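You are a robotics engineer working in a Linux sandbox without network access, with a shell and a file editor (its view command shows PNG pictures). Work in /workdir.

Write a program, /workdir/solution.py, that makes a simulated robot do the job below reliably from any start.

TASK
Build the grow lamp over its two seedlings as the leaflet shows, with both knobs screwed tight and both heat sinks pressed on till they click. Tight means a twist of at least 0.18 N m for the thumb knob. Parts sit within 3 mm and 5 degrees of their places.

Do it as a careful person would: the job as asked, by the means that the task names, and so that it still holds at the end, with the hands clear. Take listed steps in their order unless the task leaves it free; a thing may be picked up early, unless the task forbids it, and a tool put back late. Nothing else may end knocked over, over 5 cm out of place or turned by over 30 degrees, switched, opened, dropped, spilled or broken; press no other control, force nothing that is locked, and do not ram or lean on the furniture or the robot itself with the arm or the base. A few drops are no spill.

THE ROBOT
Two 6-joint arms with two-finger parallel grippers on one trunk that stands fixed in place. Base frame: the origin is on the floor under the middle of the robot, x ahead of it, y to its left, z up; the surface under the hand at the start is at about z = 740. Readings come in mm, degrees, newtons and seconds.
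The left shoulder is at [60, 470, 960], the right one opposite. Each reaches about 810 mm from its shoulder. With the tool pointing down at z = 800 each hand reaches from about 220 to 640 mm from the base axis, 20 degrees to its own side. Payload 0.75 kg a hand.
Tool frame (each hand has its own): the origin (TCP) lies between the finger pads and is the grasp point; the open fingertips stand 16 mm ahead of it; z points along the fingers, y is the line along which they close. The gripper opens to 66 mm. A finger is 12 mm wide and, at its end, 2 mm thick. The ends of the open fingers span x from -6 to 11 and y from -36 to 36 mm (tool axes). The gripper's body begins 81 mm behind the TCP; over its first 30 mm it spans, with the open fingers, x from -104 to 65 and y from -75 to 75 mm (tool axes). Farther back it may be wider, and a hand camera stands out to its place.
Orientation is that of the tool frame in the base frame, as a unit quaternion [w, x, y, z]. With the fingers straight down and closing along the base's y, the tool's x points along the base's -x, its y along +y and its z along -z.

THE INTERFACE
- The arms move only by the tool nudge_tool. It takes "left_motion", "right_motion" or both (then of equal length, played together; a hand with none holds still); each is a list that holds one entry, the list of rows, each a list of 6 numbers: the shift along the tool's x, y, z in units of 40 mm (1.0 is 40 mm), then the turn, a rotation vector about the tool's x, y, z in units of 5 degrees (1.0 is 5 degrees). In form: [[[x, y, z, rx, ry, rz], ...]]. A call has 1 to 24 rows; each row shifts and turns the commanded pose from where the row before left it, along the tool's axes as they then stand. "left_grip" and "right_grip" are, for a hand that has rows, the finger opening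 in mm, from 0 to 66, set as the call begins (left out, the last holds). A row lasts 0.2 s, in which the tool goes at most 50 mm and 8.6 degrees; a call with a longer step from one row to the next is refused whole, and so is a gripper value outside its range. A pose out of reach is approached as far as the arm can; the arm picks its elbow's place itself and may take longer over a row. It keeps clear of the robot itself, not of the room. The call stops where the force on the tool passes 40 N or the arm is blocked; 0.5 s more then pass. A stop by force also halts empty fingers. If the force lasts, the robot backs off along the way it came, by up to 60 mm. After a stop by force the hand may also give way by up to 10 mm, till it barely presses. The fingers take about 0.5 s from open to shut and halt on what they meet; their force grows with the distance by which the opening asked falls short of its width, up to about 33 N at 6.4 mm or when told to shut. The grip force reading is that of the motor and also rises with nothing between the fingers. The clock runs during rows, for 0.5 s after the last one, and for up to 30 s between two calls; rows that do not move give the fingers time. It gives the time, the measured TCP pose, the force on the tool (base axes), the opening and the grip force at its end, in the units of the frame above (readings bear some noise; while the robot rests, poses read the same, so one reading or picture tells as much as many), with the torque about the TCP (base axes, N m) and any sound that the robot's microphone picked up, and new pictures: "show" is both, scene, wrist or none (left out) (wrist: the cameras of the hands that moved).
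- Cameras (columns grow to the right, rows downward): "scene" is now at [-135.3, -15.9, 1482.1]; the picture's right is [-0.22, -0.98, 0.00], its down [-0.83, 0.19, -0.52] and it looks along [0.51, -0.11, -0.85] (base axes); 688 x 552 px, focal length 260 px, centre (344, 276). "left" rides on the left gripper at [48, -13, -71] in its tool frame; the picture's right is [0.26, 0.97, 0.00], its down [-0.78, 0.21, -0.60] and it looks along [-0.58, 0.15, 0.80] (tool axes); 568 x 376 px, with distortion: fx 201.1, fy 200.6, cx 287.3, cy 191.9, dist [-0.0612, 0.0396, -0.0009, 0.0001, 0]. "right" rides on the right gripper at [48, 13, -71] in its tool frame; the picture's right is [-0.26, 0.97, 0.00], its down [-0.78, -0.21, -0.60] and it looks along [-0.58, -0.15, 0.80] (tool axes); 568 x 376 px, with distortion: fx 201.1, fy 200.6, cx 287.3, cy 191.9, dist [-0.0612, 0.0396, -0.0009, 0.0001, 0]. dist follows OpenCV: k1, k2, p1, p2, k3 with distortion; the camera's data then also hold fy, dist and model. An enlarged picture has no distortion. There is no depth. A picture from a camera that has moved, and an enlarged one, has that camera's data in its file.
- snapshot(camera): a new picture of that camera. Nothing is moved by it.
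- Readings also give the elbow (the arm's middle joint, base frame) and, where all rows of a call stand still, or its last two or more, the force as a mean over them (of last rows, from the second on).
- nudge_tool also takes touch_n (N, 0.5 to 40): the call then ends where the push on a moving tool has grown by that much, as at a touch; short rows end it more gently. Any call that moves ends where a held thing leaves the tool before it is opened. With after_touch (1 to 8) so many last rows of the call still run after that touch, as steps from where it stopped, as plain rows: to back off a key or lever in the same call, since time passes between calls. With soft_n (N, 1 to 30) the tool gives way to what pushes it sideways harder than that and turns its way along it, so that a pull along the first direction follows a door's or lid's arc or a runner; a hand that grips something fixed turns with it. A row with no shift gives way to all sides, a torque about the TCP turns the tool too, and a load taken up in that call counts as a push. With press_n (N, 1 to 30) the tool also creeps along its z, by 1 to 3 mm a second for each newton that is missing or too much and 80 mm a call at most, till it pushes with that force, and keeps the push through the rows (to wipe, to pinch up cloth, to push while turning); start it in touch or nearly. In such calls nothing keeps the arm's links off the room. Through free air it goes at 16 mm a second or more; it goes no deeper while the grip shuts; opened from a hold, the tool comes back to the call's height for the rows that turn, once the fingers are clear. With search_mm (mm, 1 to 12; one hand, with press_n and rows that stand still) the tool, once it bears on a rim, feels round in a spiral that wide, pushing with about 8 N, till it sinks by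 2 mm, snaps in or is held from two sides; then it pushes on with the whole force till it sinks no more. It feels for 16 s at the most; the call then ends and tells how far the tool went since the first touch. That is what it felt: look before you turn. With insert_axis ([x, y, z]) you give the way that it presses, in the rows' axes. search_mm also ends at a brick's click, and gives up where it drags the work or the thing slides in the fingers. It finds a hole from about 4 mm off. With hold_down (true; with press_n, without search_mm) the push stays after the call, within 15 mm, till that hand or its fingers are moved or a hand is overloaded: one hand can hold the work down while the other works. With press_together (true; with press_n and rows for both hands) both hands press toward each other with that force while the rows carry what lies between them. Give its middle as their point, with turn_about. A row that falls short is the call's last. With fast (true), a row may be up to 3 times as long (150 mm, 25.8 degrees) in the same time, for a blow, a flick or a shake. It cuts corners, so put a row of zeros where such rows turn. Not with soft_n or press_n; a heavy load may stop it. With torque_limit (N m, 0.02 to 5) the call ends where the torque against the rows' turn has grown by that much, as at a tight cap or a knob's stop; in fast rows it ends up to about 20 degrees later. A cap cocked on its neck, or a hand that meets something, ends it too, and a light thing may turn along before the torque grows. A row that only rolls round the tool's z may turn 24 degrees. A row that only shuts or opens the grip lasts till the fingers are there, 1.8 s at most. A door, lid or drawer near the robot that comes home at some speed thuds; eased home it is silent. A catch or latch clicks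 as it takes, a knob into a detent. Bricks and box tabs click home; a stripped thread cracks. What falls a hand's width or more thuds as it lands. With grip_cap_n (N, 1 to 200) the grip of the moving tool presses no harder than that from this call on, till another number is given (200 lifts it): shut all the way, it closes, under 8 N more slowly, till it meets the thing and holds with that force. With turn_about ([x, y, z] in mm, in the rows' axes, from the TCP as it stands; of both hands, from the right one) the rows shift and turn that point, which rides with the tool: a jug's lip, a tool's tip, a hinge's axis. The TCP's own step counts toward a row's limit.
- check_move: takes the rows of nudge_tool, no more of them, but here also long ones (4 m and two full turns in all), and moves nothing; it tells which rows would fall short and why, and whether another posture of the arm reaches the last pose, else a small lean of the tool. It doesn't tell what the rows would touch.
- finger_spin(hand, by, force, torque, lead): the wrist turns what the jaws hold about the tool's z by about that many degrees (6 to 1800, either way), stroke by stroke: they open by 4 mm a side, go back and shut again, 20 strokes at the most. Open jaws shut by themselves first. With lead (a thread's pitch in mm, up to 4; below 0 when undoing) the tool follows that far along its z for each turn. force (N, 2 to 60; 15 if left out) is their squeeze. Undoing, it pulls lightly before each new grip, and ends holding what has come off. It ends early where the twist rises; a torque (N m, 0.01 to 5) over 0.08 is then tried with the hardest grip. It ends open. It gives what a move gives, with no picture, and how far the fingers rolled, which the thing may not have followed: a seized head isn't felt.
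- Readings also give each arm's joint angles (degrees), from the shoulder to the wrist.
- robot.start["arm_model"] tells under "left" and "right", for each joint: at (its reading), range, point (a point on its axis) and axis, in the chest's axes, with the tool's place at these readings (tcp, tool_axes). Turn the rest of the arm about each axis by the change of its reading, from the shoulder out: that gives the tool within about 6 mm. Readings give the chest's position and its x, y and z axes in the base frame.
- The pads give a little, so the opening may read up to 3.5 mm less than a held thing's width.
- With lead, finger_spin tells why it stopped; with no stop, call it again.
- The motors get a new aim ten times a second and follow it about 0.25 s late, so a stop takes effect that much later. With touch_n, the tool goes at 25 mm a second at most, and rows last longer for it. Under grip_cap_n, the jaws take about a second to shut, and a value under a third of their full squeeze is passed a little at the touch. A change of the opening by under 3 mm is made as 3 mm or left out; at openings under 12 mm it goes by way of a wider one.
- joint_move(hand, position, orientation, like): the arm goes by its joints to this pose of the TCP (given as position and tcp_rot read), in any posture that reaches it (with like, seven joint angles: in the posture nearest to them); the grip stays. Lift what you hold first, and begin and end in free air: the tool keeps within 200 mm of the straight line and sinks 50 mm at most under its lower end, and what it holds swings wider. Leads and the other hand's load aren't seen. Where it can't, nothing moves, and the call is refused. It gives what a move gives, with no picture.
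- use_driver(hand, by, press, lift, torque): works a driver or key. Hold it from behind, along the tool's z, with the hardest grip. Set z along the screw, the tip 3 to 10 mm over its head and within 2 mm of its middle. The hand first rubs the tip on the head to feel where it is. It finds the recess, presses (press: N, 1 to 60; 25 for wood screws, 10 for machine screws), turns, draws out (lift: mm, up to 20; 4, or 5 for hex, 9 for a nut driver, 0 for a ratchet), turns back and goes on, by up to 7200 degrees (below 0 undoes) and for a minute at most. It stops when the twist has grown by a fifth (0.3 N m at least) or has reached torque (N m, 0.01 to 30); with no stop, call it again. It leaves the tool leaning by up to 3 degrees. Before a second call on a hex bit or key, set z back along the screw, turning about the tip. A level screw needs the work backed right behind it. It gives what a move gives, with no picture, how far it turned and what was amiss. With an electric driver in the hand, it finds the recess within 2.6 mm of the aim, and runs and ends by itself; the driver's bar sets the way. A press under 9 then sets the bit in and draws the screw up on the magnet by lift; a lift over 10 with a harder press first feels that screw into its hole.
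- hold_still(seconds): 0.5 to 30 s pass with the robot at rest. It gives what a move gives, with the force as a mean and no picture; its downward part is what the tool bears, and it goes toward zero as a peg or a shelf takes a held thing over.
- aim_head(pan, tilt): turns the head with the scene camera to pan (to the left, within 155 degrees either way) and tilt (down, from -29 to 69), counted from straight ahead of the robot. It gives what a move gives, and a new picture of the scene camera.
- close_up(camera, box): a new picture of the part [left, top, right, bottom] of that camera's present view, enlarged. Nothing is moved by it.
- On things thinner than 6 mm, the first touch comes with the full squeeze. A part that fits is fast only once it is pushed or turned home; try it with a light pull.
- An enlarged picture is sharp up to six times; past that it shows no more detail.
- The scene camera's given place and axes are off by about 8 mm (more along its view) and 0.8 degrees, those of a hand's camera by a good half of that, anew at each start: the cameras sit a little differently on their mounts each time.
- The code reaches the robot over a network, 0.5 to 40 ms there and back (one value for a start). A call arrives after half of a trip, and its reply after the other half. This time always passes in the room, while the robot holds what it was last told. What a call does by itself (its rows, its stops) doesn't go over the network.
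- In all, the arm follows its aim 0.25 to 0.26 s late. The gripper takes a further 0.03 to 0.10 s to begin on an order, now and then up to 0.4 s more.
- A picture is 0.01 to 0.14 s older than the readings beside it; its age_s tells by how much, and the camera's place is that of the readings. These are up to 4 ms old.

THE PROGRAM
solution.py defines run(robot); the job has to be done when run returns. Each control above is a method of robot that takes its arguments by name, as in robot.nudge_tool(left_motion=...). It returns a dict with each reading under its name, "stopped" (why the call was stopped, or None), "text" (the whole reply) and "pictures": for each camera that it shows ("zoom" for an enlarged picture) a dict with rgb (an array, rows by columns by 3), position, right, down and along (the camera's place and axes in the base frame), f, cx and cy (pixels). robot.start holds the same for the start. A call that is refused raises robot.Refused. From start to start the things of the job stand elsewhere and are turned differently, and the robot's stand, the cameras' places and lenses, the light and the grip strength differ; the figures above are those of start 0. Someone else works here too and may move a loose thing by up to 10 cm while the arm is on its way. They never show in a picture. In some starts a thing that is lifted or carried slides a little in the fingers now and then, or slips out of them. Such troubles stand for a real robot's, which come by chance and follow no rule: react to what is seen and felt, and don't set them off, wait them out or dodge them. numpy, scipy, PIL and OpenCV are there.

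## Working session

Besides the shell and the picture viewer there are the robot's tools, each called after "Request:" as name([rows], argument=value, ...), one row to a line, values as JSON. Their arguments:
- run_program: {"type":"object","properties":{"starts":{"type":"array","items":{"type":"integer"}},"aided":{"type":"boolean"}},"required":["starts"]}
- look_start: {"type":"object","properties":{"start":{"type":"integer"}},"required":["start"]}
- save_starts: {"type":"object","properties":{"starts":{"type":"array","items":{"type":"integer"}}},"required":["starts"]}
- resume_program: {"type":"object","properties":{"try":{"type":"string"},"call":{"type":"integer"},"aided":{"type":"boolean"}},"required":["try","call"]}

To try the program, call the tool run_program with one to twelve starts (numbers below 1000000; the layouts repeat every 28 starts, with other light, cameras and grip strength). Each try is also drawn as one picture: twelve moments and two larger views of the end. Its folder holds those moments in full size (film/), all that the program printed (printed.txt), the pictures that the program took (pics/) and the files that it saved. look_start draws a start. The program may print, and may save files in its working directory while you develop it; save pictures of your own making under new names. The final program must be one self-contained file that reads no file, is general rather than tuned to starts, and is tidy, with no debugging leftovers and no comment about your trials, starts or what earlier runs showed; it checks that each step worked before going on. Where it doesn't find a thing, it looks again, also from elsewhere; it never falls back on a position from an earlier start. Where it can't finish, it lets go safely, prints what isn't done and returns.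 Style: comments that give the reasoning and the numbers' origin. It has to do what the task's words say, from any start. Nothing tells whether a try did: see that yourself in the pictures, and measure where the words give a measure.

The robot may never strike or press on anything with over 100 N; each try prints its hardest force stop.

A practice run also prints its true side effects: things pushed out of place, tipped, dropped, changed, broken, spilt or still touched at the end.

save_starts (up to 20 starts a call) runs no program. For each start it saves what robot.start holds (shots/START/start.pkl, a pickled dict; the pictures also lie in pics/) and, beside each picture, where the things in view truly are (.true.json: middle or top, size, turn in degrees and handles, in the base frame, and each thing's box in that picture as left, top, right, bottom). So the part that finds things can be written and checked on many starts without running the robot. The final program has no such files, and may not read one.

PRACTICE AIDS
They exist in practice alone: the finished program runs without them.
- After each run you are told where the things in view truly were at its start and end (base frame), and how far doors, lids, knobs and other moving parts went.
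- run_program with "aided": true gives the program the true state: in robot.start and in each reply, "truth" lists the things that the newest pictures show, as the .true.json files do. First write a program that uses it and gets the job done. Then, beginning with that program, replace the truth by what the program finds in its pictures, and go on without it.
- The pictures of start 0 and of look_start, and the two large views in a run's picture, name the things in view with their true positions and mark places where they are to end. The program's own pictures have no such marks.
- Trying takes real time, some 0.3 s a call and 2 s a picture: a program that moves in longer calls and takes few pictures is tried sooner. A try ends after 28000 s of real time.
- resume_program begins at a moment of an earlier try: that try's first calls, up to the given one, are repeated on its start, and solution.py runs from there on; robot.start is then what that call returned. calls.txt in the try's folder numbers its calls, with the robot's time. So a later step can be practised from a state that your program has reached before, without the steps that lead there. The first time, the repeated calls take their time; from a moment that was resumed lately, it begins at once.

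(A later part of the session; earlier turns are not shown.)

```bash
cd /workdir; cat src/60_job.py; cat dev/t5.py
```

```text
# ---------------------------------------------------------------- the job

PITCH = 1.2  # of the studs' thread (mm a turn)
FREE_RUN = 2145  # degrees; the thread is six turns deep, so no knob meets the bar sooner
NIP = 12  # degrees; fingers that slip much farther than this on a seated knob roll off it and drag the lamp
TIGHT = 0.2  # N m beyond the friction; the task asks for 0.18


class Builder(Handler):
    """Builds the lamp in the leaflet's order."""

    def stroke(self, arm, knob, tool, span, force=20):
        """Grip the knob with the hand at tool, turn it clockwise by up to span, let go and come back.

        Near its seat it is watched nip by nip. Gives the number of the nip at which it stayed behind, or 0.
        """
        axis, start, angle, nips, stalled = knob.at, knob.turned, 0, 0, False

        def joints(angles):
            """The hand follows the thread, and presses by 3 mm till that has caught."""
            return [arm.angles(raised(swivel(axis, -angle) @ tool, -PITCH * angle / 360 - 3 * (start < 300)))
                    for angle in angles]

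        self.shut(arm, KNOB, force)
        while angle + NIP <= span and not stalled:
            step = np.clip(FREE_RUN - knob.turned, NIP, min(135, span - angle))
            arm.follow(joints(np.linspace(angle, angle + step, int(step / 8) + 2)), 40, 0)
            angle, knob.turned = angle + step, knob.turned + step
            knob.pose = expected = raised(swivel(axis, -step) @ knob.pose, -PITCH * step / 360)
            knob.twists.append(arm.twist)
            if knob.turned > FREE_RUN:
                nips += 1
                stalled = not self.sight(arm, knob) or wrap(yaw_of(knob.pose) - yaw_of(expected), 45) > NIP / 2
        arm.relax()
        arm.grip(42)
        # An upright hand only turns its last joint, and may do that fast.
        fast = bool(tilt_of(tool) > 177)
        arm.follow(joints(np.linspace(angle, 0, 28)), 110 if fast else 35, fast=fast)
        return nips * stalled

    def screw(self, knob, place):
        """Run a knob down its stud till it stays behind the fingers and needs enough twist; tells if it is on."""
        cost, *choice = cheapest((cost + 500 / span, arm, grip, span) for arm in self.arms
                                 for cost, grip, span in self.strokes(arm, knob, place))
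        if cost == np.inf:
            raise Trouble("no hand can turn the knob")
        arm, grip, span = choice
        arm.opening, stalls, tight = KNOB.opening, 0, False

        def centred():
            """The hand's pose for a stroke, from a new look. A knob that is missed twice has come off."""
            if not self.sight(arm, knob, sink=4, tilt=2):
                if not knob.measured:
                    self.forget(knob)
                knob.measured = False
                raise Trouble("the knob is not seen on its stud")
            return upright(knob.at, yaw_of(place.pose)) @ KNOB.grip(*grip)

        self.travel(arm, raised(upright(knob.at, yaw_of(place.pose)) @ KNOB.grip(*grip), KNOB.hover))
        self.reach_down(arm, KNOB, centred())
        while not tight and stalls < 5 and knob.turned < FREE_RUN + 1080:
            tool = centred()
            if norm((arm.tool - tool)[:3, 3]) > 2:
                arm.glide(tool, side=1.2, spin=3)
            # Squeezed with 20 N the knob slips at about 0.3 N m; each new grip on a stalled one is harder.
            nip = self.stroke(arm, knob, tool, span, 20 + 4 * stalls)
            stalls = stalls + 1 if nip == 1 else min(nip, 1)
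            tight = stalls > 1 and max(knob.twists[-stalls:]) - np.median(knob.twists) > TIGHT
        self.let_go(arm, KNOB)
        # A knob that has not sunk after all those turns has not caught the thread, and is put on anew.
        knob.fitted = bool(stalls or knob.at[2] < place.pose[2, 3] + KNOB.thread - 2)
        self.doubts += ["a knob may not be tight"] * (knob.fitted and not tight)
        return knob.fitted

    def visit(self, sink, kind):
        """Bring the handier hand over a heat sink on the lamp and measure that; gives the arm and its grip's pose."""
        cost, *choice = self.best_grip(kind, sink.pose, self.ground(sink))
        if cost == np.inf:
            raise Trouble("no hand reaches the heat sink")
        arm, grip = choice
        arm.opening = kind.opening
        self.travel(arm, raised(standing(sink.pose) @ kind.grip(*grip), kind.hover))
        if kind is SINK and not self.sight(arm, sink):
            raise Trouble("the heat sink is not seen on the lamp")
        return arm, standing(sink.pose) @ kind.grip(*grip)

    def straighten(self, sink, bar):
        """Check that the fins run across the bar, and turn the heat sink with its shade if they don't."""
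        for tries_left in (2, 1, 0):
            arm, tool = self.visit(sink, SINK)
            self.sight(arm, bar)
            # Half of the 5 degrees that are allowed is left for the error of this measurement.
            if abs(wrap(yaw_of(bar.pose) - yaw_of(sink.pose), 180)) < 2.5:
                return True
            if tries_left:
                self.reach_down(arm, SINK, tool)
                self.shut(arm, SINK, 15)
                self.sight(arm, sink)
                askew = wrap(yaw_of(bar.pose) - yaw_of(sink.pose), 180)
                arm.line(swivel(sink.at, askew) @ arm.true_pose(arm.plan), 5, 0)
                self.let_go(arm, SINK)
        self.doubts.append("a heat sink's fins may be askew")
        return True

    def press(self, sink):
        """Push a heat sink straight down, harder and harder, till it snaps."""
        arm, tool = self.visit(sink, FINS)
        arm.glide(raised(tool, 5), side=1.2, spin=3)
        arm.line(raised(tool, -2), 3, 0)
        seat, tip, drift = arm.tool, (0, 0, 16), np.zeros(3)
        for force in range(10, 54, 4):
            # The joints are springs of unlike stiffness; each is led by just what it bears under an upright force.
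            joints, axes, here = arm.chain(arm.q + arm.zero)
            torques = np.cross(axes, apply(here, tip) - joints) @ UP * -force / 1000
            miss = apply(here, tip) - apply(seat, tip)
            drift = (drift - 0.5 * miss) * (1, 1, 0) + miss * UP
            lead = arm.angles(shifted(seat, drift)) + np.degrees(torques / STIFFNESS)
            if arm.follow(np.linspace(arm.plan, lead, 3)[1:], None, 0) or self.snapped or norm(miss) > 8:
                break
        arm.relax()
        arm.line(raised(arm.tool, FINS.hover + 5), 8, 0)
        if not self.snapped:
            raise Trouble("the heat sink has not snapped on")
        return True

    def carry(self, thing, arm, grip, place, end):
        """Take the thing to a place; tells whether it is there."""
        if not self.pick(arm, thing, grip):
            return False
        self.snapped = False
        self.put(arm, place, end)
        if thing.kind.thread and place.carrier:
            # A first stroke starts the thread. From then on the knob is not lifted: that would pull the post out.
            arm.load, thing.fitted, thing.turned = None, True, 0
            self.stroke(arm, thing, arm.tool, 45)
        self.let_go(arm, thing.kind)
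        return thing.fitted or self.snapped or self.sits(arm, thing, place)

    def set_aside(self, thing, taboo=np.zeros((0, 3))):
        starts = {arm: self.grips(arm, thing.kind, thing.pose, self.ground(thing)) for arm in self.arms}
        cost, *move = self.plan_aside(thing, starts, taboo)
        if cost < np.inf:
            self.carry(thing, *move)
        return cost < np.inf

    def right(self, thing):
        """Make the next move that stands a fallen part up again; tells whether there is one."""
        cost, *move = self.plan_righting(thing)
        if cost == np.inf:
            return False
        arm, grip, kind, change, spot = move
        if self.pick(arm, thing, grip):
            thing.kind, arm.hold = kind, arm.hold @ inv(change)
            thing.pose, grip = arm.tool @ arm.hold, (heading_of(inv(arm.hold)), np.nan, 0)
            arm.source = spot.pose, grip
            self.put(arm, spot, grip)
            self.let_go(arm, kind)
            # It may roll or wobble as it is let go, and the turn of its fins or lobes is not known.
            thing.pose, thing.measured = upright((*thing.at[:2], TABLE), yaw_of(thing.pose)), False
        return True

    def drag(self, bar, arm, tools):
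        """Pull the bar along with the shut fingers in one of its big holes, then find it anew."""
        planned = bar.pose
        arm.opening = 0.0
        if not self.approach(arm, bar, tools[0]) or span_of(planned, bar.pose) > 8:
            return
        first, last = (shifted(m, (bar.pose - planned)[:3, 3] * (1, 1, 0)) for m in (tools[0], tools[-1]))
        self.reach_down(arm, BAR, first)
        arm.line(last, 8, 0)
        arm.line(between(last, first, 1 / len(tools)), 8, 0)
        arm.line(raised(arm.tool, BAR.hover), 10, 0)
        self.forget(bar)
        self.survey(last[:3, 3])

    def make_room(self, things, coming=(), gone=()):
        """Do the next thing that brings one of these parts within reach: set a neighbour aside, or drag it."""
        cost, *way = cheapest((*self.plan_room(thing, coming, gone), thing) for thing in things)
        if cost < np.inf:
            aside, taboo, drag, thing = way
            if not aside:
                return self.drag(thing, *drag)
            if any(self.set_aside(other, taboo) for other in sorted(aside, key=lambda other: -other.kind.height)):
                return None
        for thing in things:
            if not thing.measured:
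                self.phantoms += (thing,)
                self.forget(thing)
        raise Trouble(f"no grip reaches the {things[0].kind.name}")

    def free_bar(self):
        """Work towards a grip on the bar that will still be possible beside pots and posts; tells if there is one."""
        coming, gone = self.lamp()[:4], self.loose(POT, POST)
        for bar in self.loose(BAR):
            if self.best_grip(BAR, bar.pose, self.ground(bar, *gone, coming=coming))[0] == np.inf:
                self.make_room([bar], coming, gone)
                return False
        return True

    def open_up(self):
        """Fetch one part out that the standing lamp would shut in; tells whether none is left."""
        lamp = self.lamp()
        for thing in self.loose(KNOB, SHADE, MODULE, SINK):
            now, later = (self.best_grip(thing.kind, thing.pose, self.ground(thing, coming=coming))[0]
                          for coming in ((), lamp))
            if later > max(4.5, now + 1.5) and self.set_aside(thing):
                return False
        return True

    def fit_one(self, kind, place):
        """Make the next move that gets a part of this kind into the place; gives the part once it is there."""
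        if not self.loose(kind, *kind.falls):
            self.fallen += (kind,)
            raise Trouble(f"no loose {kind.name} is to be seen")
        cost, *move = cheapest((*self.plan(thing, place), thing) for thing in self.loose(kind))
        if cost == np.inf:
            return self.make_room(self.loose(kind, *kind.falls))
        arm, grip, target, end, thing = move
        if self.carry(thing, arm, grip, target, end) and target is place:
            thing.fitted = True
            return thing
        return None

    def fasten(self, place):
        """Make the next move that gets a knob onto this stud and tight; tells whether it is."""
        if knob := self.fitted_at(KNOB, place.pose):
            return self.screw(knob, place)
        self.fit_one(KNOB, place)
        return False

    def cap(self, place, seats):
        """Make the next move that gets a heat sink into this place; first, each seat must have its light module."""
        for seat in seats:
            if not self.fitted_at(MODULE, seat.pose):
                self.fit_one(MODULE, seat)
                return None
        return self.fit_one(SINK, place)

    def recover(self):
        """After a mishap: get clear, set down what is still held, and see where everything stands."""
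        self.call("hold_still", seconds=1)
        for arm in self.arms:
            arm.plan = arm.q  # a move may have been cut short
            if arm.lost_load():
                self.things.remove(arm.load)
                self.fallen += (arm.load.kind.proper,)
                arm.load = None
            if not arm.load and 3 < arm.gap < 60:
                arm.grip(min(66, arm.gap + 12))
        arm = self.active
        near = arm.tool[:3, 3]
        if arm.slack(raised(arm.tool, 40)) > -2:
            arm.line(raised(arm.tool, 40), 10, 0)
        if thing := arm.load:
            source, grip = arm.source
            cost, *move = self.plan_aside(thing, {arm: {grip: 0}})
            self.put(arm, *move[2:] if cost < np.inf else (Place(None, source[:3, 3], yaw=yaw_of(source)), grip))
            self.let_go(arm, thing.kind)
            if not self.sight(arm, thing, sink=6, tilt=3):
                self.forget(thing)
        self.survey(near)

    def persist(self, step, *arguments):
        """Repeat a step till it gives a result; a mishap is put right and the step taken up again."""
        mishaps, upset = 0, False
        for _ in range(25):
            try:
                if upset:
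                    self.recover()
                    upset = False
                if any(self.right(thing) for thing in self.things if thing.kind is not thing.kind.proper):
                    continue
                if result := step(*arguments):
                    return result
            except Trouble as trouble:
                mishaps, upset = mishaps + 1, True
                if mishaps > 4:
                    raise
                print("Mishap:", trouble)
        raise Trouble("the same step is tried over and over")

    def mount(self, kind, place):
        return self.persist(self.fit_one, kind, place)

    def build(self):
        """The leaflet's steps. Each place is given in its carrier's frame, with the depth to which the part sinks."""
        sides = (1, -1)
        saucer = self.mount(SAUCER, Place(self.base, (0, 0, PLATE), 6))
        self.persist(self.free_bar)
        for side in sides:
            self.mount(POT, Place(saucer, (side * HOLE, 0, 2.5), 10))
        self.persist(self.open_up)
        posts = [self.mount(POST, Place(self.base, (side * STUD, 0, PLATE), 38 - PLATE)) for side in sides]
        bar = self.mount(BAR, Studs(posts))
        for post in posts:
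            self.persist(self.fasten, Place(post, (0, 0, SHOULDER + BAR_TOP), POST_TOP - SHOULDER - BAR_TOP))
        shades = [self.mount(SHADE, Place(bar, (side * HOLE, 0, -12), 26)) for side in sides]
        seats = [Place(shade, (0, 0, 37), 7) for shade in shades]
        for seat in seats:
            self.mount(MODULE, seat)
        for shade in shades:
            sink = self.persist(self.cap, Place(shade, (0, 0, 37), 7, over=11, guide=bar), seats)
            if not self.snapped:
                self.persist(self.press, sink)
        for sink in self.all(SINK):
            self.persist(self.straighten, sink, bar)

    def withdraw(self):
        """Leave the work with empty hands, well clear of it."""
        try:
            if any(arm.load for arm in self.arms):
                self.recover()
            for arm in self.arms:
                self.park(arm)
        except Trouble as trouble:
            print("Not done: getting the hands clear;", trouble)


def run(robot):
    """Build the lamp, get the hands clear, and say what is left undone."""
    builder = Builder(robot)
    try:
        builder.prepare()
        builder.build()
    except Trouble as trouble:
        print("Giving up:", trouble)
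    builder.withdraw()
    undone = builder.doubts + [f"{left} x {kind.name} not fitted" for kind, count in STOCK.items() if kind is not HOLDER
                               for left in [count - sum(thing.fitted for thing in builder.all(kind))] if left]
    print("Not done: " + "; ".join(undone) if undone else "The lamp is built.")
exec(open('/workdir/dev/show.py').read().split("if __name__")[0])
import re,collections
def sight(d,v,m,sink,tilt):
    kind=KINDS[d['kind']]; spin=min(8,kind.symmetry/2)
    f,share,_=locate([v],kind.shape,m,(8,8,sink,0,0,spin),(5,5,sink/2,tilt,tilt,5 if spin else .01),others_of(d)); return f,share
R=collections.defaultdict(list)
for run in sorted(glob.glob(ROOT+'runs/044_start*'))+[ROOT+'runs/036_start%d'%i for i in (69,73,74)]:
    L=open(run+'/out.txt').read().split('\n'); F=pickle.load(open(run+'/fits.pkl','rb'))
    for i,l in enumerate(L):
        m=re.search(r'sits . ([a-z ]+)\[.*place\[(.*)\] -> (\w+)',l)
        if not m: continue
        j=i-1
        while 'fit#' in L[j-1]: j-=1
        d=F[int(re.search(r'fit#(\d+)',L[j])[1])]; v=view_of(d); at=np.array(m[2].split(),float); held=d['ref']; s0=d['result'][1]
        row=[run.split('/')[-1],m[3],s0]
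        for drop in (0,7,10):
            seat=at-(0,0,drop)
            f,s=sight(d,v,upright((*held[:2,3],seat[2]),yaw_of(held)),2,.7); e=f[:3,3]-seat
            row+=[s,norm(e[:2])<4 and e[2]<3 and tilt_of(f)<3.5,e.round(1)]
        R[m[1]].append(row)
        if m[3]=='False': print(m[1],row[:6])
for k,v in R.items():
    print(k,len(v),'held share',np.percentile([r[2] for r in v],[0,10,50]).round(2),'level-held',np.percentile([r[3]-r[2] for r in v],[0,10,50,100]).round(2),'ok',[sum(r[4+3*j] and r[3+3*j]>max(SEEN,r[2]-.03) for r in v) for j in range(3)])
```

```bash
cd /workdir; cat src/00_head.py src/20_vision.py
```

```text
"""Builds the grow lamp in the leaflet's order: saucer, pots, posts, bar, knobs, shades, light modules, heat sinks.

The fits have less than a millimetre of play, while the arms and cameras err by several. So:
- both hands first look at the lamp's base from many sides, which gives the errors of joints and cameras;
- parts are found by their colour, and measured by fitting the outlines of their shapes to enlarged pictures;
- the part in the fingers and its place are measured with the same camera, so that most errors cancel;
- each part is lowered by feel, and counts as fitted only when it is seen seated or heard to snap;
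- after a slip, or where a part has been moved, the table is surveyed anew and the step is taken up again.
"""
import itertools
import re

import cv2
import numpy as np
from scipy import ndimage
from scipy.optimize import least_squares, linprog
from scipy.spatial.transform import Rotation

inv = np.linalg.inv
norm = np.linalg.norm
TABLE = 740.0  # height of the work top (task text)
UP = np.array([0.0, 0.0, 1.0])


class Trouble(Exception):
    """A step did not work out."""


# ---------------------------------------------------------------- poses (mm, degrees)

def turn(vector):
    return cv2.Rodrigues(np.radians(np.asarray(vector, float)))[0]


def turn_of(rot):
    return np.degrees(Rotation.from_matrix(rot).as_rotvec())


def pose(at=(0, 0, 0), by=(0, 0, 0)):
    """4x4 pose from a position and a rotation (vector or matrix)."""
    m = np.eye(4)
    m[:3, :3] = by if np.ndim(by) == 2 else turn(by)
    m[:3, 3] = at
    return m


def apply(m, points):
    return np.asarray(points) @ m[:3, :3].T + m[:3, 3]


def shifted(m, by):
    return pose(by) @ m


def raised(m, height):
    return shifted(m, height * UP)


def yaw_of(m):
    return np.degrees(np.arctan2(m[1, 0], m[0, 0]))


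def heading_of(tool):
    """The heading that tool_pose was given, whatever the lean."""
    return np.degrees(np.arctan2(-tool[0, 1], tool[1, 1]))


def tilt_of(m):
    return np.degrees(np.arccos(np.clip(m[2, 2], -1, 1)))


def upright(at, yaw=0.0):
    return pose(at, (0, 0, yaw))


def standing(m):
    return upright(m[:3, 3], yaw_of(m))


def swivel(point, angle):
    """A turn about the upright line through a point."""
    return upright(point, angle) @ pose(-np.asarray(point))


def wrap(angle, period=360.0):
    return (angle + period / 2) % period - period / 2


def between(a, b, part):
    """The pose that part of the straight way from a to b."""
    return pose(a[:3, 3] + part * (b[:3, 3] - a[:3, 3]),
                turn(part * turn_of(b[:3, :3] @ a[:3, :3].T)) @ a[:3, :3])


def span_of(a, b):
    """The length of that way; a degree of turn counts as 5 mm."""
    return max(norm(b[:3, 3] - a[:3, 3]), 5 * norm(turn_of(a[:3, :3].T @ b[:3, :3])))


def tool_pose(at, heading=0.0, lean=0.0):
    """Fingers down, then leant towards heading; they close level, across the heading.

    The hand camera looks along the heading. With a positive lean it hangs under the fingers.
    """
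    return pose(at, turn((0, 0, heading)) @ turn((0, 180 - lean, 0)))


# ---------------------------------------------------------------- pictures and outline fitting

SEEN = 0.45  # the share of an outline that must lie on edges; a wrong match gets about 0.3


def camera_pose(picture):
    u, _, v = np.linalg.svd(np.column_stack([picture["right"], picture["down"], picture["along"]]))
    return pose(picture["position"], u @ v)


def jogged(m, step, frame):
    """The pose m moved by a step (shifts, turns) given in that frame of the part."""
    return m @ frame @ pose(step[:3], step[3:]) @ inv(frame)


class View:
    """An enlarged (so undistorted) picture, with the camera's pose and whatever blocks its sight."""

    def __init__(self, picture, camera):
        self.rgb = picture["rgb"]
        self.lab = cv2.cvtColor(self.rgb.astype(np.float32) / 255, cv2.COLOR_RGB2Lab)
        self.f = picture["f"]
        self.middle = np.array([picture["cx"], picture["cy"]]) - 0.5
        self.size = np.array(self.rgb.shape[1::-1])
        self.camera = camera
        self.blocked = np.zeros(self.rgb.shape[:2], np.uint8)

    def pixels(self, points, camera=None):
        seen = apply(inv(self.camera if camera is None else camera), points)
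        return self.middle + self.f * seen[..., :2] / np.maximum(seen[..., 2:], 5.0)

    def block(self, corners):
        """Mark the picture of a convex body as not to be trusted."""
        hull = cv2.convexHull(np.clip(self.pixels(corners), -2e4, 2e4).astype(np.int32))
        cv2.fillConvexPoly(self.blocked, hull, 1)

    def open_at(self, uv):
        x, y = np.clip(np.round(uv), 0, self.size - 1).astype(int).T
        return (uv > 3).all(1) & (uv < self.size - 4).all(1) & (self.blocked[y, x] == 0)

    def scale(self, point):
        """Pixels per mm at that point."""
        return self.f / max(apply(inv(self.camera), point)[2], 20.0)

    def outline(self, shape, m, others=()):
        """The edges of the shape at pose m that this view shows: samples, pixels, outward normals."""
        eye = self.camera[:3, 3]
        edges = shape.edges(apply(inv(m), eye))
        points = apply(m, edges.at)
        uv = self.pixels(points)
        keep = self.open_at(uv)
        for other, where in others:
            keep[keep] = ~other.hides(apply(inv(where), points[keep]), apply(inv(where), eye))
        edges, points, uv = edges.only(keep), points[keep], uv[keep]
        along = self.pixels(points + 0.05 * edges.along @ m[:3, :3].T) - uv
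        normal = along[:, ::-1] * (1, -1) / (norm(along, axis=1)[:, None] + 1e-9)
        outward = self.pixels(points + 0.05 * edges.out @ m[:3, :3].T) - uv
        return edges, uv, normal * np.where((normal * outward).sum(1) < 0, -1, 1)[:, None]

    def find_edges(self, edges, uv, normal, span):
        """Look span pixels either way along each normal; gives the offsets and strengths of the best steps."""
        steps = np.arange(-span - 2, span + 2.01, 0.5)
        profile = 0
        for aside in (-2, -1, 0, 1, 2):
            at = (uv + aside * normal[:, ::-1] * (1, -1))[:, None] + steps[:, None] * normal[:, None]
            profile = profile + cv2.remap(self.lab, at.astype(np.float32), None, cv2.INTER_LINEAR,
                                          borderMode=cv2.BORDER_REPLICATE) / 5
        change, steps = profile[:, :-4] - profile[:, 4:], steps[2:-2]
        # Against other things a part's colour says which way the step must go; a crease may go either way.
        strength = np.where(edges.hue.any(1)[:, None], np.maximum((change * edges.hue[:, None]).sum(2), 0),
                            norm(change, axis=2))
        peak = np.zeros(strength.shape, bool)
        peak[:, 1:-1] = (strength[:, 1:-1] >= strength[:, 2:]) & (strength[:, 1:-1] > strength[:, :-2])
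        best = np.clip((np.sqrt(strength) * peak * np.exp(-(steps / span) ** 2)).argmax(1), 1, len(steps) - 2)
        a, b, c = (strength[np.arange(len(uv)), best + k] for k in (-1, 0, 1))
        offset = steps[best] + 0.25 * np.clip((a - c) / np.minimum(a - 2 * b + c, -1e-6), -2, 2)
        return offset, b * peak[np.arange(len(uv)), best]

    def search(self, shape, m, extent, others=(), frame=np.eye(4), budget=5000):
        """Try a grid of poses within extent of m (steps as in jogged); gives the best score and pose."""
        edges, uv, normal = self.outline(shape, m, others)
        if len(uv) < 8:
            return 0.0, m
        few = slice(None, None, len(uv) // 160 + 1)
        edges, uv, normal, extent = edges.only(few), uv[few], normal[few], np.array(extent, float)
        # The grid is as fine as the budget allows, and the picture is blurred to match it.
        travel = extent * [np.percentile(norm(self.pixels(apply(jogged(m, d, frame), edges.at)) - uv, axis=1), 80)
                           for d in np.eye(6)]
        pitch = 1.5
        while np.prod(2 * np.round(travel / pitch) + 1) > budget:
            pitch *= 1.15
        counts = np.round(travel / pitch).astype(int)
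        grid = np.array(list(itertools.product(*[np.arange(-n, n + 1) / max(n, 1) for n in counts])))
        moves = grid * extent
        turned = apply(inv(frame), edges.at) @ Rotation.from_rotvec(-moves[:, 3:], degrees=True).as_matrix()
        shrink = max(1.0, pitch / 2)
        small = cv2.resize(cv2.GaussianBlur(self.lab, (0, 0), 0.45 * pitch), None, fx=1 / shrink, fy=1 / shrink)
        gx, gy = (cv2.Sobel(small, cv2.CV_32F, dx, 1 - dx) * pitch / shrink / 6 for dx in (1, 0))
        cells = np.clip((self.pixels(apply(m @ frame, turned + moves[:, None, :3])) + 0.5) / shrink, 0,
                        np.array(small.shape[1::-1]) - 1).astype(int)
        score = np.zeros(len(moves))
        for i, ((c, s), hue, weight) in enumerate(zip(normal, edges.hue, edges.weight)):
            x, y = gx[cells[:, i, 1], cells[:, i, 0]], gy[cells[:, i, 1], cells[:, i, 0]]
            step = np.maximum(-(c * x + s * y) @ hue, 0) if hue.any() else norm(c * x + s * y, axis=1)
            score += weight * np.tanh(np.maximum(step - norm(c * y - s * x, axis=1), 0) / 5)
        score *= (1 - 0.03 * (grid ** 2).sum(1)) / (edges.weight.sum() + 3)
        best = jogged(m, moves[score.argmax()], frame)
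        if pitch > 3.5:
            return self.search(shape, best, extent * np.minimum(1.7 / np.maximum(counts, 1), 0.7), others, frame)
        return score.max(), best


def edge_weights(edges, offset, strength, span):
    """Faint edges and those far off the outline count for little."""
    return edges.weight * np.clip(strength / 8, 0, 1) / (1 + (offset / (0.3 * span)) ** 2) ** 2


def fit(views, shape, start, freedom, spans=(2.5, 1.5, 1.0, 0.7), others=(), prior=None, frame=np.eye(4)):
    """Refine a pose till the shape's edges lie on those in the views.

    freedom is how far the pose may be from the prior (steps as in jogged), spans how far
    edges are sought in each round (mm). Gives the pose, the matched share of the outline and the covariance.
    """
    m, prior, stiffness = start, start if prior is None else prior, np.diag(1 / np.square(freedom, dtype=float))
    for span_mm in spans:
        found = []
        for view in views:
            edges, uv, normal = view.outline(shape, m, others)
            if len(uv):
                span = max(2.0, span_mm * view.scale(m[:3, 3]))
                offset, strength = view.find_edges(edges, uv, normal, span)
                found.append((view, edges, uv + offset[:, None] * normal, normal, strength, span))
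        if not found:
            return m, 0.0, inv(stiffness)
        for _ in range(3):
            drift = inv(prior @ frame) @ m @ frame
            lhs, rhs = stiffness.copy(), -stiffness @ np.r_[drift[:3, 3], turn_of(drift[:3, :3])]
            matched = total = 0
            for view, edges, target, normal, strength, span in found:
                miss = [((view.pixels(apply(jogged(m, d, frame), edges.at)) - target) * normal).sum(1)
                        for d in np.vstack([np.zeros(6), 0.01 * np.eye(6)])]
                slope = (np.column_stack(miss[1:]) - miss[0][:, None]) / 0.01
                # Neighbouring samples err alike, so each is taken as good to half a search span only.
                weight = edge_weights(edges, miss[0], strength, span) / (0.5 * span) ** 2
                lhs += slope.T @ (weight[:, None] * slope)
                rhs -= slope.T @ (weight * miss[0])
                matched += edges.weight[(np.abs(miss[0]) < 0.55 * span) & (strength > 2.5)].sum()
                total += edges.weight.sum()
            step = np.linalg.solve(lhs, rhs)
            m, share = jogged(m, step, frame), matched / (total + 3)
    return m, share, inv(lhs)


def locate(views, shape, m, extent, freedom, others=(), frame=np.eye(4)):
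    """Search the first view within extent of m, then fit in all; gives what fit gives."""
    count = int(np.ceil(extent[5] / 12))  # the outline is worked out anew every 24 degrees
    yaws = (np.arange(count) * 2 + 1 - count) * extent[5] / count if count else [0]
    extent = (*extent[:5], extent[5] / max(count, 1))
    _, start = max((views[0].search(shape, jogged(m, (0, 0, 0, 0, 0, yaw), frame), extent, others, frame)
                    for yaw in yaws), key=lambda found: found[0])
    # The prior keeps the height and tilt that are expected, at the place and turn that were found.
    drift = inv(m @ frame) @ start @ frame
    prior = jogged(m, (*drift[:2, 3], 0, 0, 0, yaw_of(drift)), frame)
    pixel = 1 / views[0].scale(start[:3, 3])
    return fit(views, shape, start, freedom, np.maximum((1.6, 1.1, 0.7, 0.6), np.array((6, 4, 3, 2.5)) * pixel),
               others, prior, frame)
```

```bash
cd /workdir; cat src/45_survey.py
```

```text
# ---------------------------------------------------------------- finding the parts

STOCK = {BASE: 1, SAUCER: 1, BAR: 1, HOLDER: 1, POST: 2, POT: 2, SINK: 2, MODULE: 2, SHADE: 2, KNOB: 2}
# Colours against the table's own, which cancels the light and the camera's cast: the logarithms of
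# brightness, of red over green and of blue over green, then the scatter of each (measured in close-ups).
TONES = {WHITE: (.28, -.07, .12, .2, .04, .05), GREEN: (-.75, -.58, -.28, .35, .2, .12),
         CLAY: (-.75, .43, -.15, .35, .11, .11), WOOD: (-.65, .24, -.27, .35, .08, .11),
         BLACK: (-1.35, -.07, .14, .4, .1, .12), PINK: (-.15, .49, .33, .35, .13, .22),
         BLUE: (-1.05, -.52, .66, .45, .2, .22), STEEL: (.05, -.09, .16, .4, .06, .08)}
MAP_POINTS = np.dstack([*(MAP_CORNER[:, None, None] + CELL * np.indices(MAP_SIZE)), np.full(MAP_SIZE, TABLE)])


class Outlook:
    """A wide view of the table, sorted by colour."""

    def __init__(self, view, phantoms, table=None):
        self.view, self.phantoms = view, phantoms
        logs = np.log(cv2.GaussianBlur(view.rgb.astype(np.float32), (0, 0), 1) + 8)
        # Most of the work area is bare, so its median is the table's colour.
        uv = view.pixels(grid((300, 700), (-400, 400), (TABLE, TABLE), pitch=6))
        x, y = uv[view.open_at(uv)].astype(int).T
        logs -= np.median(logs[y, x], axis=0)
        self.tone = np.dstack([logs.mean(2), logs[..., 0] - logs[..., 1], logs[..., 2] - logs[..., 1]])
        # Shadows darken the table but hardly tint it.
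        self.bare = (norm(self.tone[..., 1:], axis=2) < 0.07) & (self.tone[..., 0] > -0.7)
        self.table = self.find_table() if table is None else table

    def find_table(self):
        """The map's cells that lie within the outline of the lit table top."""
        lit = self.flat(self.bare & (self.tone[..., 0] > -0.4), 0) > 0.5
        lit = cv2.morphologyEx(lit.astype(np.uint8), cv2.MORPH_OPEN, disc(6))
        return cv2.fillConvexPoly(0 * lit, cv2.convexHull(cv2.findNonZero(lit)), 1) > 0 if lit.any() else lit > 0

    def likeness(self, hue):
        tone = np.array(TONES[hue], np.float32)
        return np.exp(-0.25 * (((self.tone - tone[:3]) / tone[3:]) ** 2).sum(2) ** 2 / 3)

    def flat(self, picture, height):
        """The picture laid out on the map's cells, as if all that it shows were this high over the table."""
        uv = self.view.pixels(MAP_POINTS + height * UP).astype(np.float32)
        return cv2.remap(picture.astype(np.float32), uv, None, cv2.INTER_LINEAR)

    def cover(self, things, margin=0.0):
        """Which pixels these things take up, with margin mm round them."""
        mask = np.zeros(self.bare.shape, np.uint8)
        for thing in things:
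            for hull in thing.kind.bulk:
                corners = cv2.convexHull(np.clip(self.view.pixels(apply(thing.pose, hull)), -2e4, 2e4).astype(np.int32))
                cv2.fillConvexPoly(mask, corners, 1)
                cv2.polylines(mask, [corners], True, 1, int(2 * margin * self.view.scale(thing.at)) + 1)
        return mask > 0

    def shows_gone(self, thing):
        """Whether there is bare table where the thing should be. The steel posts mirror the table."""
        if thing.kind.proper is POST or not self.view.open_at(self.view.pixels(thing.at[None]))[0]:
            return False
        return self.bare[self.cover([thing])].mean() > 0.6

    def guesses(self, kind, likeness):
        """The poses at which the kind's footprint is best filled by its colour, with little of that round it."""
        flat = self.flat(likeness, 0.4 * kind.shape.high[2])
        half, scores = int(kind.radius / CELL) + 10, []
        yaws = range(0, 180, 10) if kind.radius > 40 else [0]
        for yaw in yaws:
            corners = np.round(apply(upright((0, 0, 0), yaw), kind.shape.hull)[:, 1::-1] / CELL + half)
            stamp = np.zeros((2 * half + 1,) * 2, np.float32)
            cv2.fillConvexPoly(stamp, cv2.convexHull(corners.astype(np.int32)), 1)
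            ring = cv2.dilate(stamp, disc(9)) - cv2.dilate(stamp, disc(4))
            scores.append(cv2.filter2D(flat, -1, stamp / stamp.sum() - 0.7 * ring / ring.sum()))
        score, best = np.max(scores, axis=0) * self.table, np.argmax(scores, axis=0)
        least = max(0.06, 0.3 * score.max())
        for _ in range(6):
            cell = np.unravel_index(score.argmax(), score.shape)
            if score[cell] > least:
                yield upright(MAP_POINTS[cell], yaws[best[cell]])
            score[norm(MAP_POINTS - MAP_POINTS[cell], axis=2) < 10 + 0.7 * kind.radius] = 0

    def find_post(self, known, leaning):
        """A further post, by its edges alone: in a slot of its holder, or else anywhere on the bare table."""
        others, taken = [(thing.kind.shape, thing.pose) for thing in known], Ground(TABLE, known).near > TABLE
        # The slot's play lets a post lean by 9.5 degrees about either axis or both, which lifts it a little.
        leans = [pose((0, 0, 19), (9.5 * a, 9.5 * b, 0)) @ pose((0, 0, 1.6 * (abs(a) + abs(b)) - 9))
                 for a, b in itertools.product((0, -1, 1), repeat=2)]
        for holder in (thing for thing in known if thing.kind is HOLDER):
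            for slot in (holder.pose @ pose((0, y, 0)) for y in (-33, 33)):
                if all(norm(thing.at - apply(slot, 10 * UP)) > 20 for thing in known):
                    m, share, _ = max((locate([self.view], POST.shape, slot @ lean, (5, 5, 0, 0, 0, 0),
                                              (3, 3, .1, .1 + leaning, .1 + leaning, 1), others)
                                       for lean in (leans[1:] if leaning else leans[:1])), key=lambda match: match[1])
                    if share > 0.55:
                        return share, Thing(POST, m)
            for spot in () if leaning else known[0].at + grid((-150, 150), (-300, 300), (0, 0), pitch=100):
                m, share, _ = locate([self.view], POST.shape, pose(spot), (55, 55, 0, 0, 0, 45), (5, 5, .1, .1, .1, 5),
                                     others)
                if share > 0.75 and not taken[tuple(cells_of(m[:3, 3]))]:
                    return share, Thing(POST, m)
        return 0.0, None

    def find(self, kind, known, depth=0.1, bed=()):
        """The best match for a further part of this kind: share, thing.

        It stands within depth mm of the table, or else it lies propped on the things given as its bed.
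        """
        if kind is POST:
            return self.find_post(known, bool(bed))
        view, others, hue = self.view, [(thing.kind.shape, thing.pose) for thing in known], kind.shape.solids[0].hue
        # A part shows up against its bed, unless their colours are alike.
        alike = next(hues for hues in ((WHITE, STEEL), (CLAY, WOOD), (hue,)) if hue in hues)
        free = (view.blocked == 0) & ~self.cover(
            [thing for thing in known if thing not in bed or thing.kind.shape.solids[0].hue in alike], 3)
        likeness, ground, best = self.likeness(hue) * free, Ground(TABLE, bed), (0.0, 0.0, None)
        spin = 10 if kind.radius > 40 and kind.symmetry == 180 else kind.symmetry / 2
        reach = 25 if bed else 10 + 0.15 * kind.height
        freedom = (5, 5, 3, 3, 3) if bed else (5 + depth, 5 + depth, depth, .1, .1)
        for m in self.guesses(kind, likeness):
            if any(thing.kind is BASE and abs(m[1, 3] - thing.at[1]) > 480 for thing in known):
                continue  # that far to the side lie the parts of other jobs
            # Where it lies decides on its height and tilt, and those shift its picture: so it takes some rounds.
            for _ in range(3 if bed else 1):
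                m, share, _ = locate([view], kind.shape, ground.rest(kind, m) if bed else m,
                                     (reach, reach, 0, 0, 0, spin), (*freedom, 5 if spin else .01), others)
            inside = self.cover([Thing(kind, m)]) & free
            fill = likeness[inside].sum() / (inside.sum() + 20)
            # The floor beyond the table's edge is coloured much like a pot.
            if not self.table[tuple(cells_of(m[:3, 3] - (8, 0, 0)))] or \
                    any(thing.kind is kind and norm(thing.at - m[:3, 3]) < 15 for thing in self.phantoms):
                continue
            # The posts hide a good part of their holder's outline; a lying one is like many a straight edge.
            if share > SEEN + {HOLDER: -0.05, POST: 0.3}.get(kind.proper, 0.1) and fill > kind.fill \
                    and share + fill > best[0]:
                best = share + fill, share, Thing(kind, m)
            if best[0] > 0.7 + kind.fill and share > 0.7:
                break
        return best[1:]

    def find_fallen(self, kind, known):
        """The best match among all the ways in which a part may lie after a fall, or None."""
        ways = (kind, *kind.falls)
        found = [self.find(way, known) for way in ways]
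        if max(share for share, _ in found) < 0.8:
            bed = [thing for thing in known if thing.kind.height < 50 and thing.at[2] < TABLE + 20]
            found += [self.find(way, known, bed=bed) for way in ways]
        # Of two that match alike, the plainer is taken: upright before lying, and flat before propped.
        scores = [share - 0.03 * (i > 0) - 0.05 * (i >= len(ways)) for i, (share, _) in enumerate(found)]
        return found[np.argmax(scores)][1]

    def clutter(self, known, base):
        """Heights of all else on the table: as tall as it can be, going by its outline in this one view."""
        odd = cv2.morphologyEx((~self.bare & ~self.cover(known, 6)).astype(np.uint8), cv2.MORPH_OPEN, disc(4))
        odd = cv2.morphologyEx(odd, cv2.MORPH_CLOSE, disc(4))
        taken, tops = self.table.copy(), np.full(MAP_SIZE, TABLE, np.float32)
        for height in range(0, 220, 10):
            taken &= self.flat(odd, height) > 0.5
            tops += 10 * taken
        tops = cv2.morphologyEx(tops, cv2.MORPH_CLOSE, disc(5))
        # Only the leaflets behind the work are tall, and they lean back by 30 degrees; what stands beside it
        # (a tank of 100 mm at most) merely seems so where its outline runs into theirs.
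        face = TABLE + np.maximum(2 * CELL * np.cumsum(tops > TABLE, axis=0, dtype=np.float32), 55)
        return np.minimum(tops, np.where(MAP_POINTS[..., 0] > base.at[0] + 150, face, TABLE + 120))


class Surveyor(Rig):
    """Keeps track of where the parts stand."""

    head_error = np.eye(4)
    fallen = ()  # the kinds that may not stand upright any more
    phantoms = ()  # matches that proved false

    def overview(self, pan=0):
        """The head camera's view of the work area, pieced together from six pictures enlarged four times."""
        for arm in self.arms:
            self.park(arm)
        wide = self.call("aim_head", pan=pan, tilt=48)["pictures"]["scene"]
        h, w = (length / 4 for length in wide["rgb"].shape[:2])
        boxes = [[[w * x, h * y, w * (x + 1), h * (y + 1)] for x in (0.5, 1.5, 2.5)] for y in (1, 2)]
        tiles = [[self.call("close_up", camera="scene", box=box)["pictures"]["zoom"] for box in row] for row in boxes]
        whole = dict(tiles[0][0], rgb=np.vstack([np.hstack([tile["rgb"] for tile in row]) for row in tiles]))
        return Outlook(View(whole, self.head_error @ camera_pose(whole)), self.phantoms)

    def missing(self):
        return [kind for kind, count in STOCK.items() if len(self.all(kind)) < count]

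    def take_stock(self, outlook):
        """Drop the loose things that have left their spots, and look for those that are missing."""
        held = [arm.load for arm in self.arms]
        self.things = [thing for thing in self.things if thing.fitted or thing in held or not outlook.shows_gone(thing)]
        for kind in self.missing():
            while kind in self.missing() and (thing := outlook.find_fallen(kind, self.things) if kind in self.fallen
                                              else outlook.find(kind, self.things)[1]):
                self.things.append(thing)

    def search(self, near):
        """Look for the missing parts from above with the hands' cameras, beginning near that point."""
        x, y, _ = self.base.at
        targets = grid((x - 110, x + 130), (y - 270, y + 270), (TABLE, TABLE), pitch=270)
        for target in sorted(targets, key=lambda target: norm(target - near)):
            for arm in sorted(self.arms, key=lambda arm: norm(arm.shoulder - target)):
                for m in self.vantages(arm, target, 1, (260, 320)) if self.missing() else ():
                    self.travel(arm, m)
                    view = self.view(arm, target + grid((-150, 150), (-170, 170), (0, 0), pitch=170))
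                    self.take_stock(Outlook(view, self.phantoms, self.table))

    def survey(self, near):
        """Find the lamp and the loose parts anew."""
        head = self.overview()
        m, share, _ = locate([head.view], BASE.shape, self.base.pose, (110, 110, 0, 0, 0, 30), (5, 5, .1, .1, .1, 5),
                             [(thing.kind.shape, thing.pose) for thing in self.things if thing is not self.base])
        if share > SEEN + 0.1 and span_of(self.base.pose, m) > 12:
            self.move_lamp(self.base.pose, m)
        # Till its heat sink is on, a light module may be knocked out of its shade.
        for module in self.all(MODULE):
            if module.fitted and all(norm(sink.at - module.at) > 25 for sink in self.all(SINK)) \
                    and head.likeness(PINK)[head.cover([module])].mean() < 0.05:
                self.forget(module)
                self.fallen += (MODULE,)
        self.take_stock(head)
        self.search(near)

    def forget(self, thing):
        """Drop a part that is not where it was. A post may have been moved together with its holder."""
        mates = self.loose(POST, HOLDER) if thing.kind is POST else []
        self.things = [other for other in self.things
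                       if other is not thing and not (other in mates and norm(other.at - thing.at) < 80)]

    def move_lamp(self, before, after):
        """One built-in part was found to have moved, so all the others have moved with it."""
        for thing in self.things:
            if thing.fitted:
                thing.pose = standing(after) @ inv(standing(before)) @ thing.pose

    def align_head(self, view, seen):
        """Take the likeliest error of the head's camera that makes the base, where it stands, look as it was seen."""
        error = (8, 8, 16, .8, .8, .8)  # from the task's text
        seen = fit([view], BASE.shape, seen, error, (4, 3, 2, 2), prior=self.base.pose,
                   frame=inv(self.base.pose) @ view.camera)[0]
        self.head_error = self.base.pose @ inv(seen)

    def prepare(self):
        """Find the base, calibrate the hands' cameras and the head's on it, then find all the rest."""
        for pan in (0, 6, -6):
            first = self.overview(pan)
            if base := first.find(BASE, [], 30)[1]:
                break
        else:
            raise Trouble("the base is not seen")
        seen, self.base, base.fitted = base.pose, base, True
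        base.pose = upright((*base.at[:2], TABLE), yaw_of(seen))
        self.things = [base]
        self.take_stock(first)
        # Till the cameras are calibrated, everything may stand 30 mm from where it seems to.
        self.clutter = first.clutter(self.things, base)
        self.clutter = cv2.dilate(self.ground().tops, disc(30 / CELL))
        self.calibrate(base)
        self.align_head(first.view, seen)
        self.things, head = [base], self.overview()
        self.take_stock(head)
        self.table, self.clutter = head.table, head.clutter(self.things, base)
        self.search((base.at[0] + 150, base.at[1] + 280, TABLE))  # the posts hide what stands behind them
        self.clutter = head.clutter(self.things, base)
```

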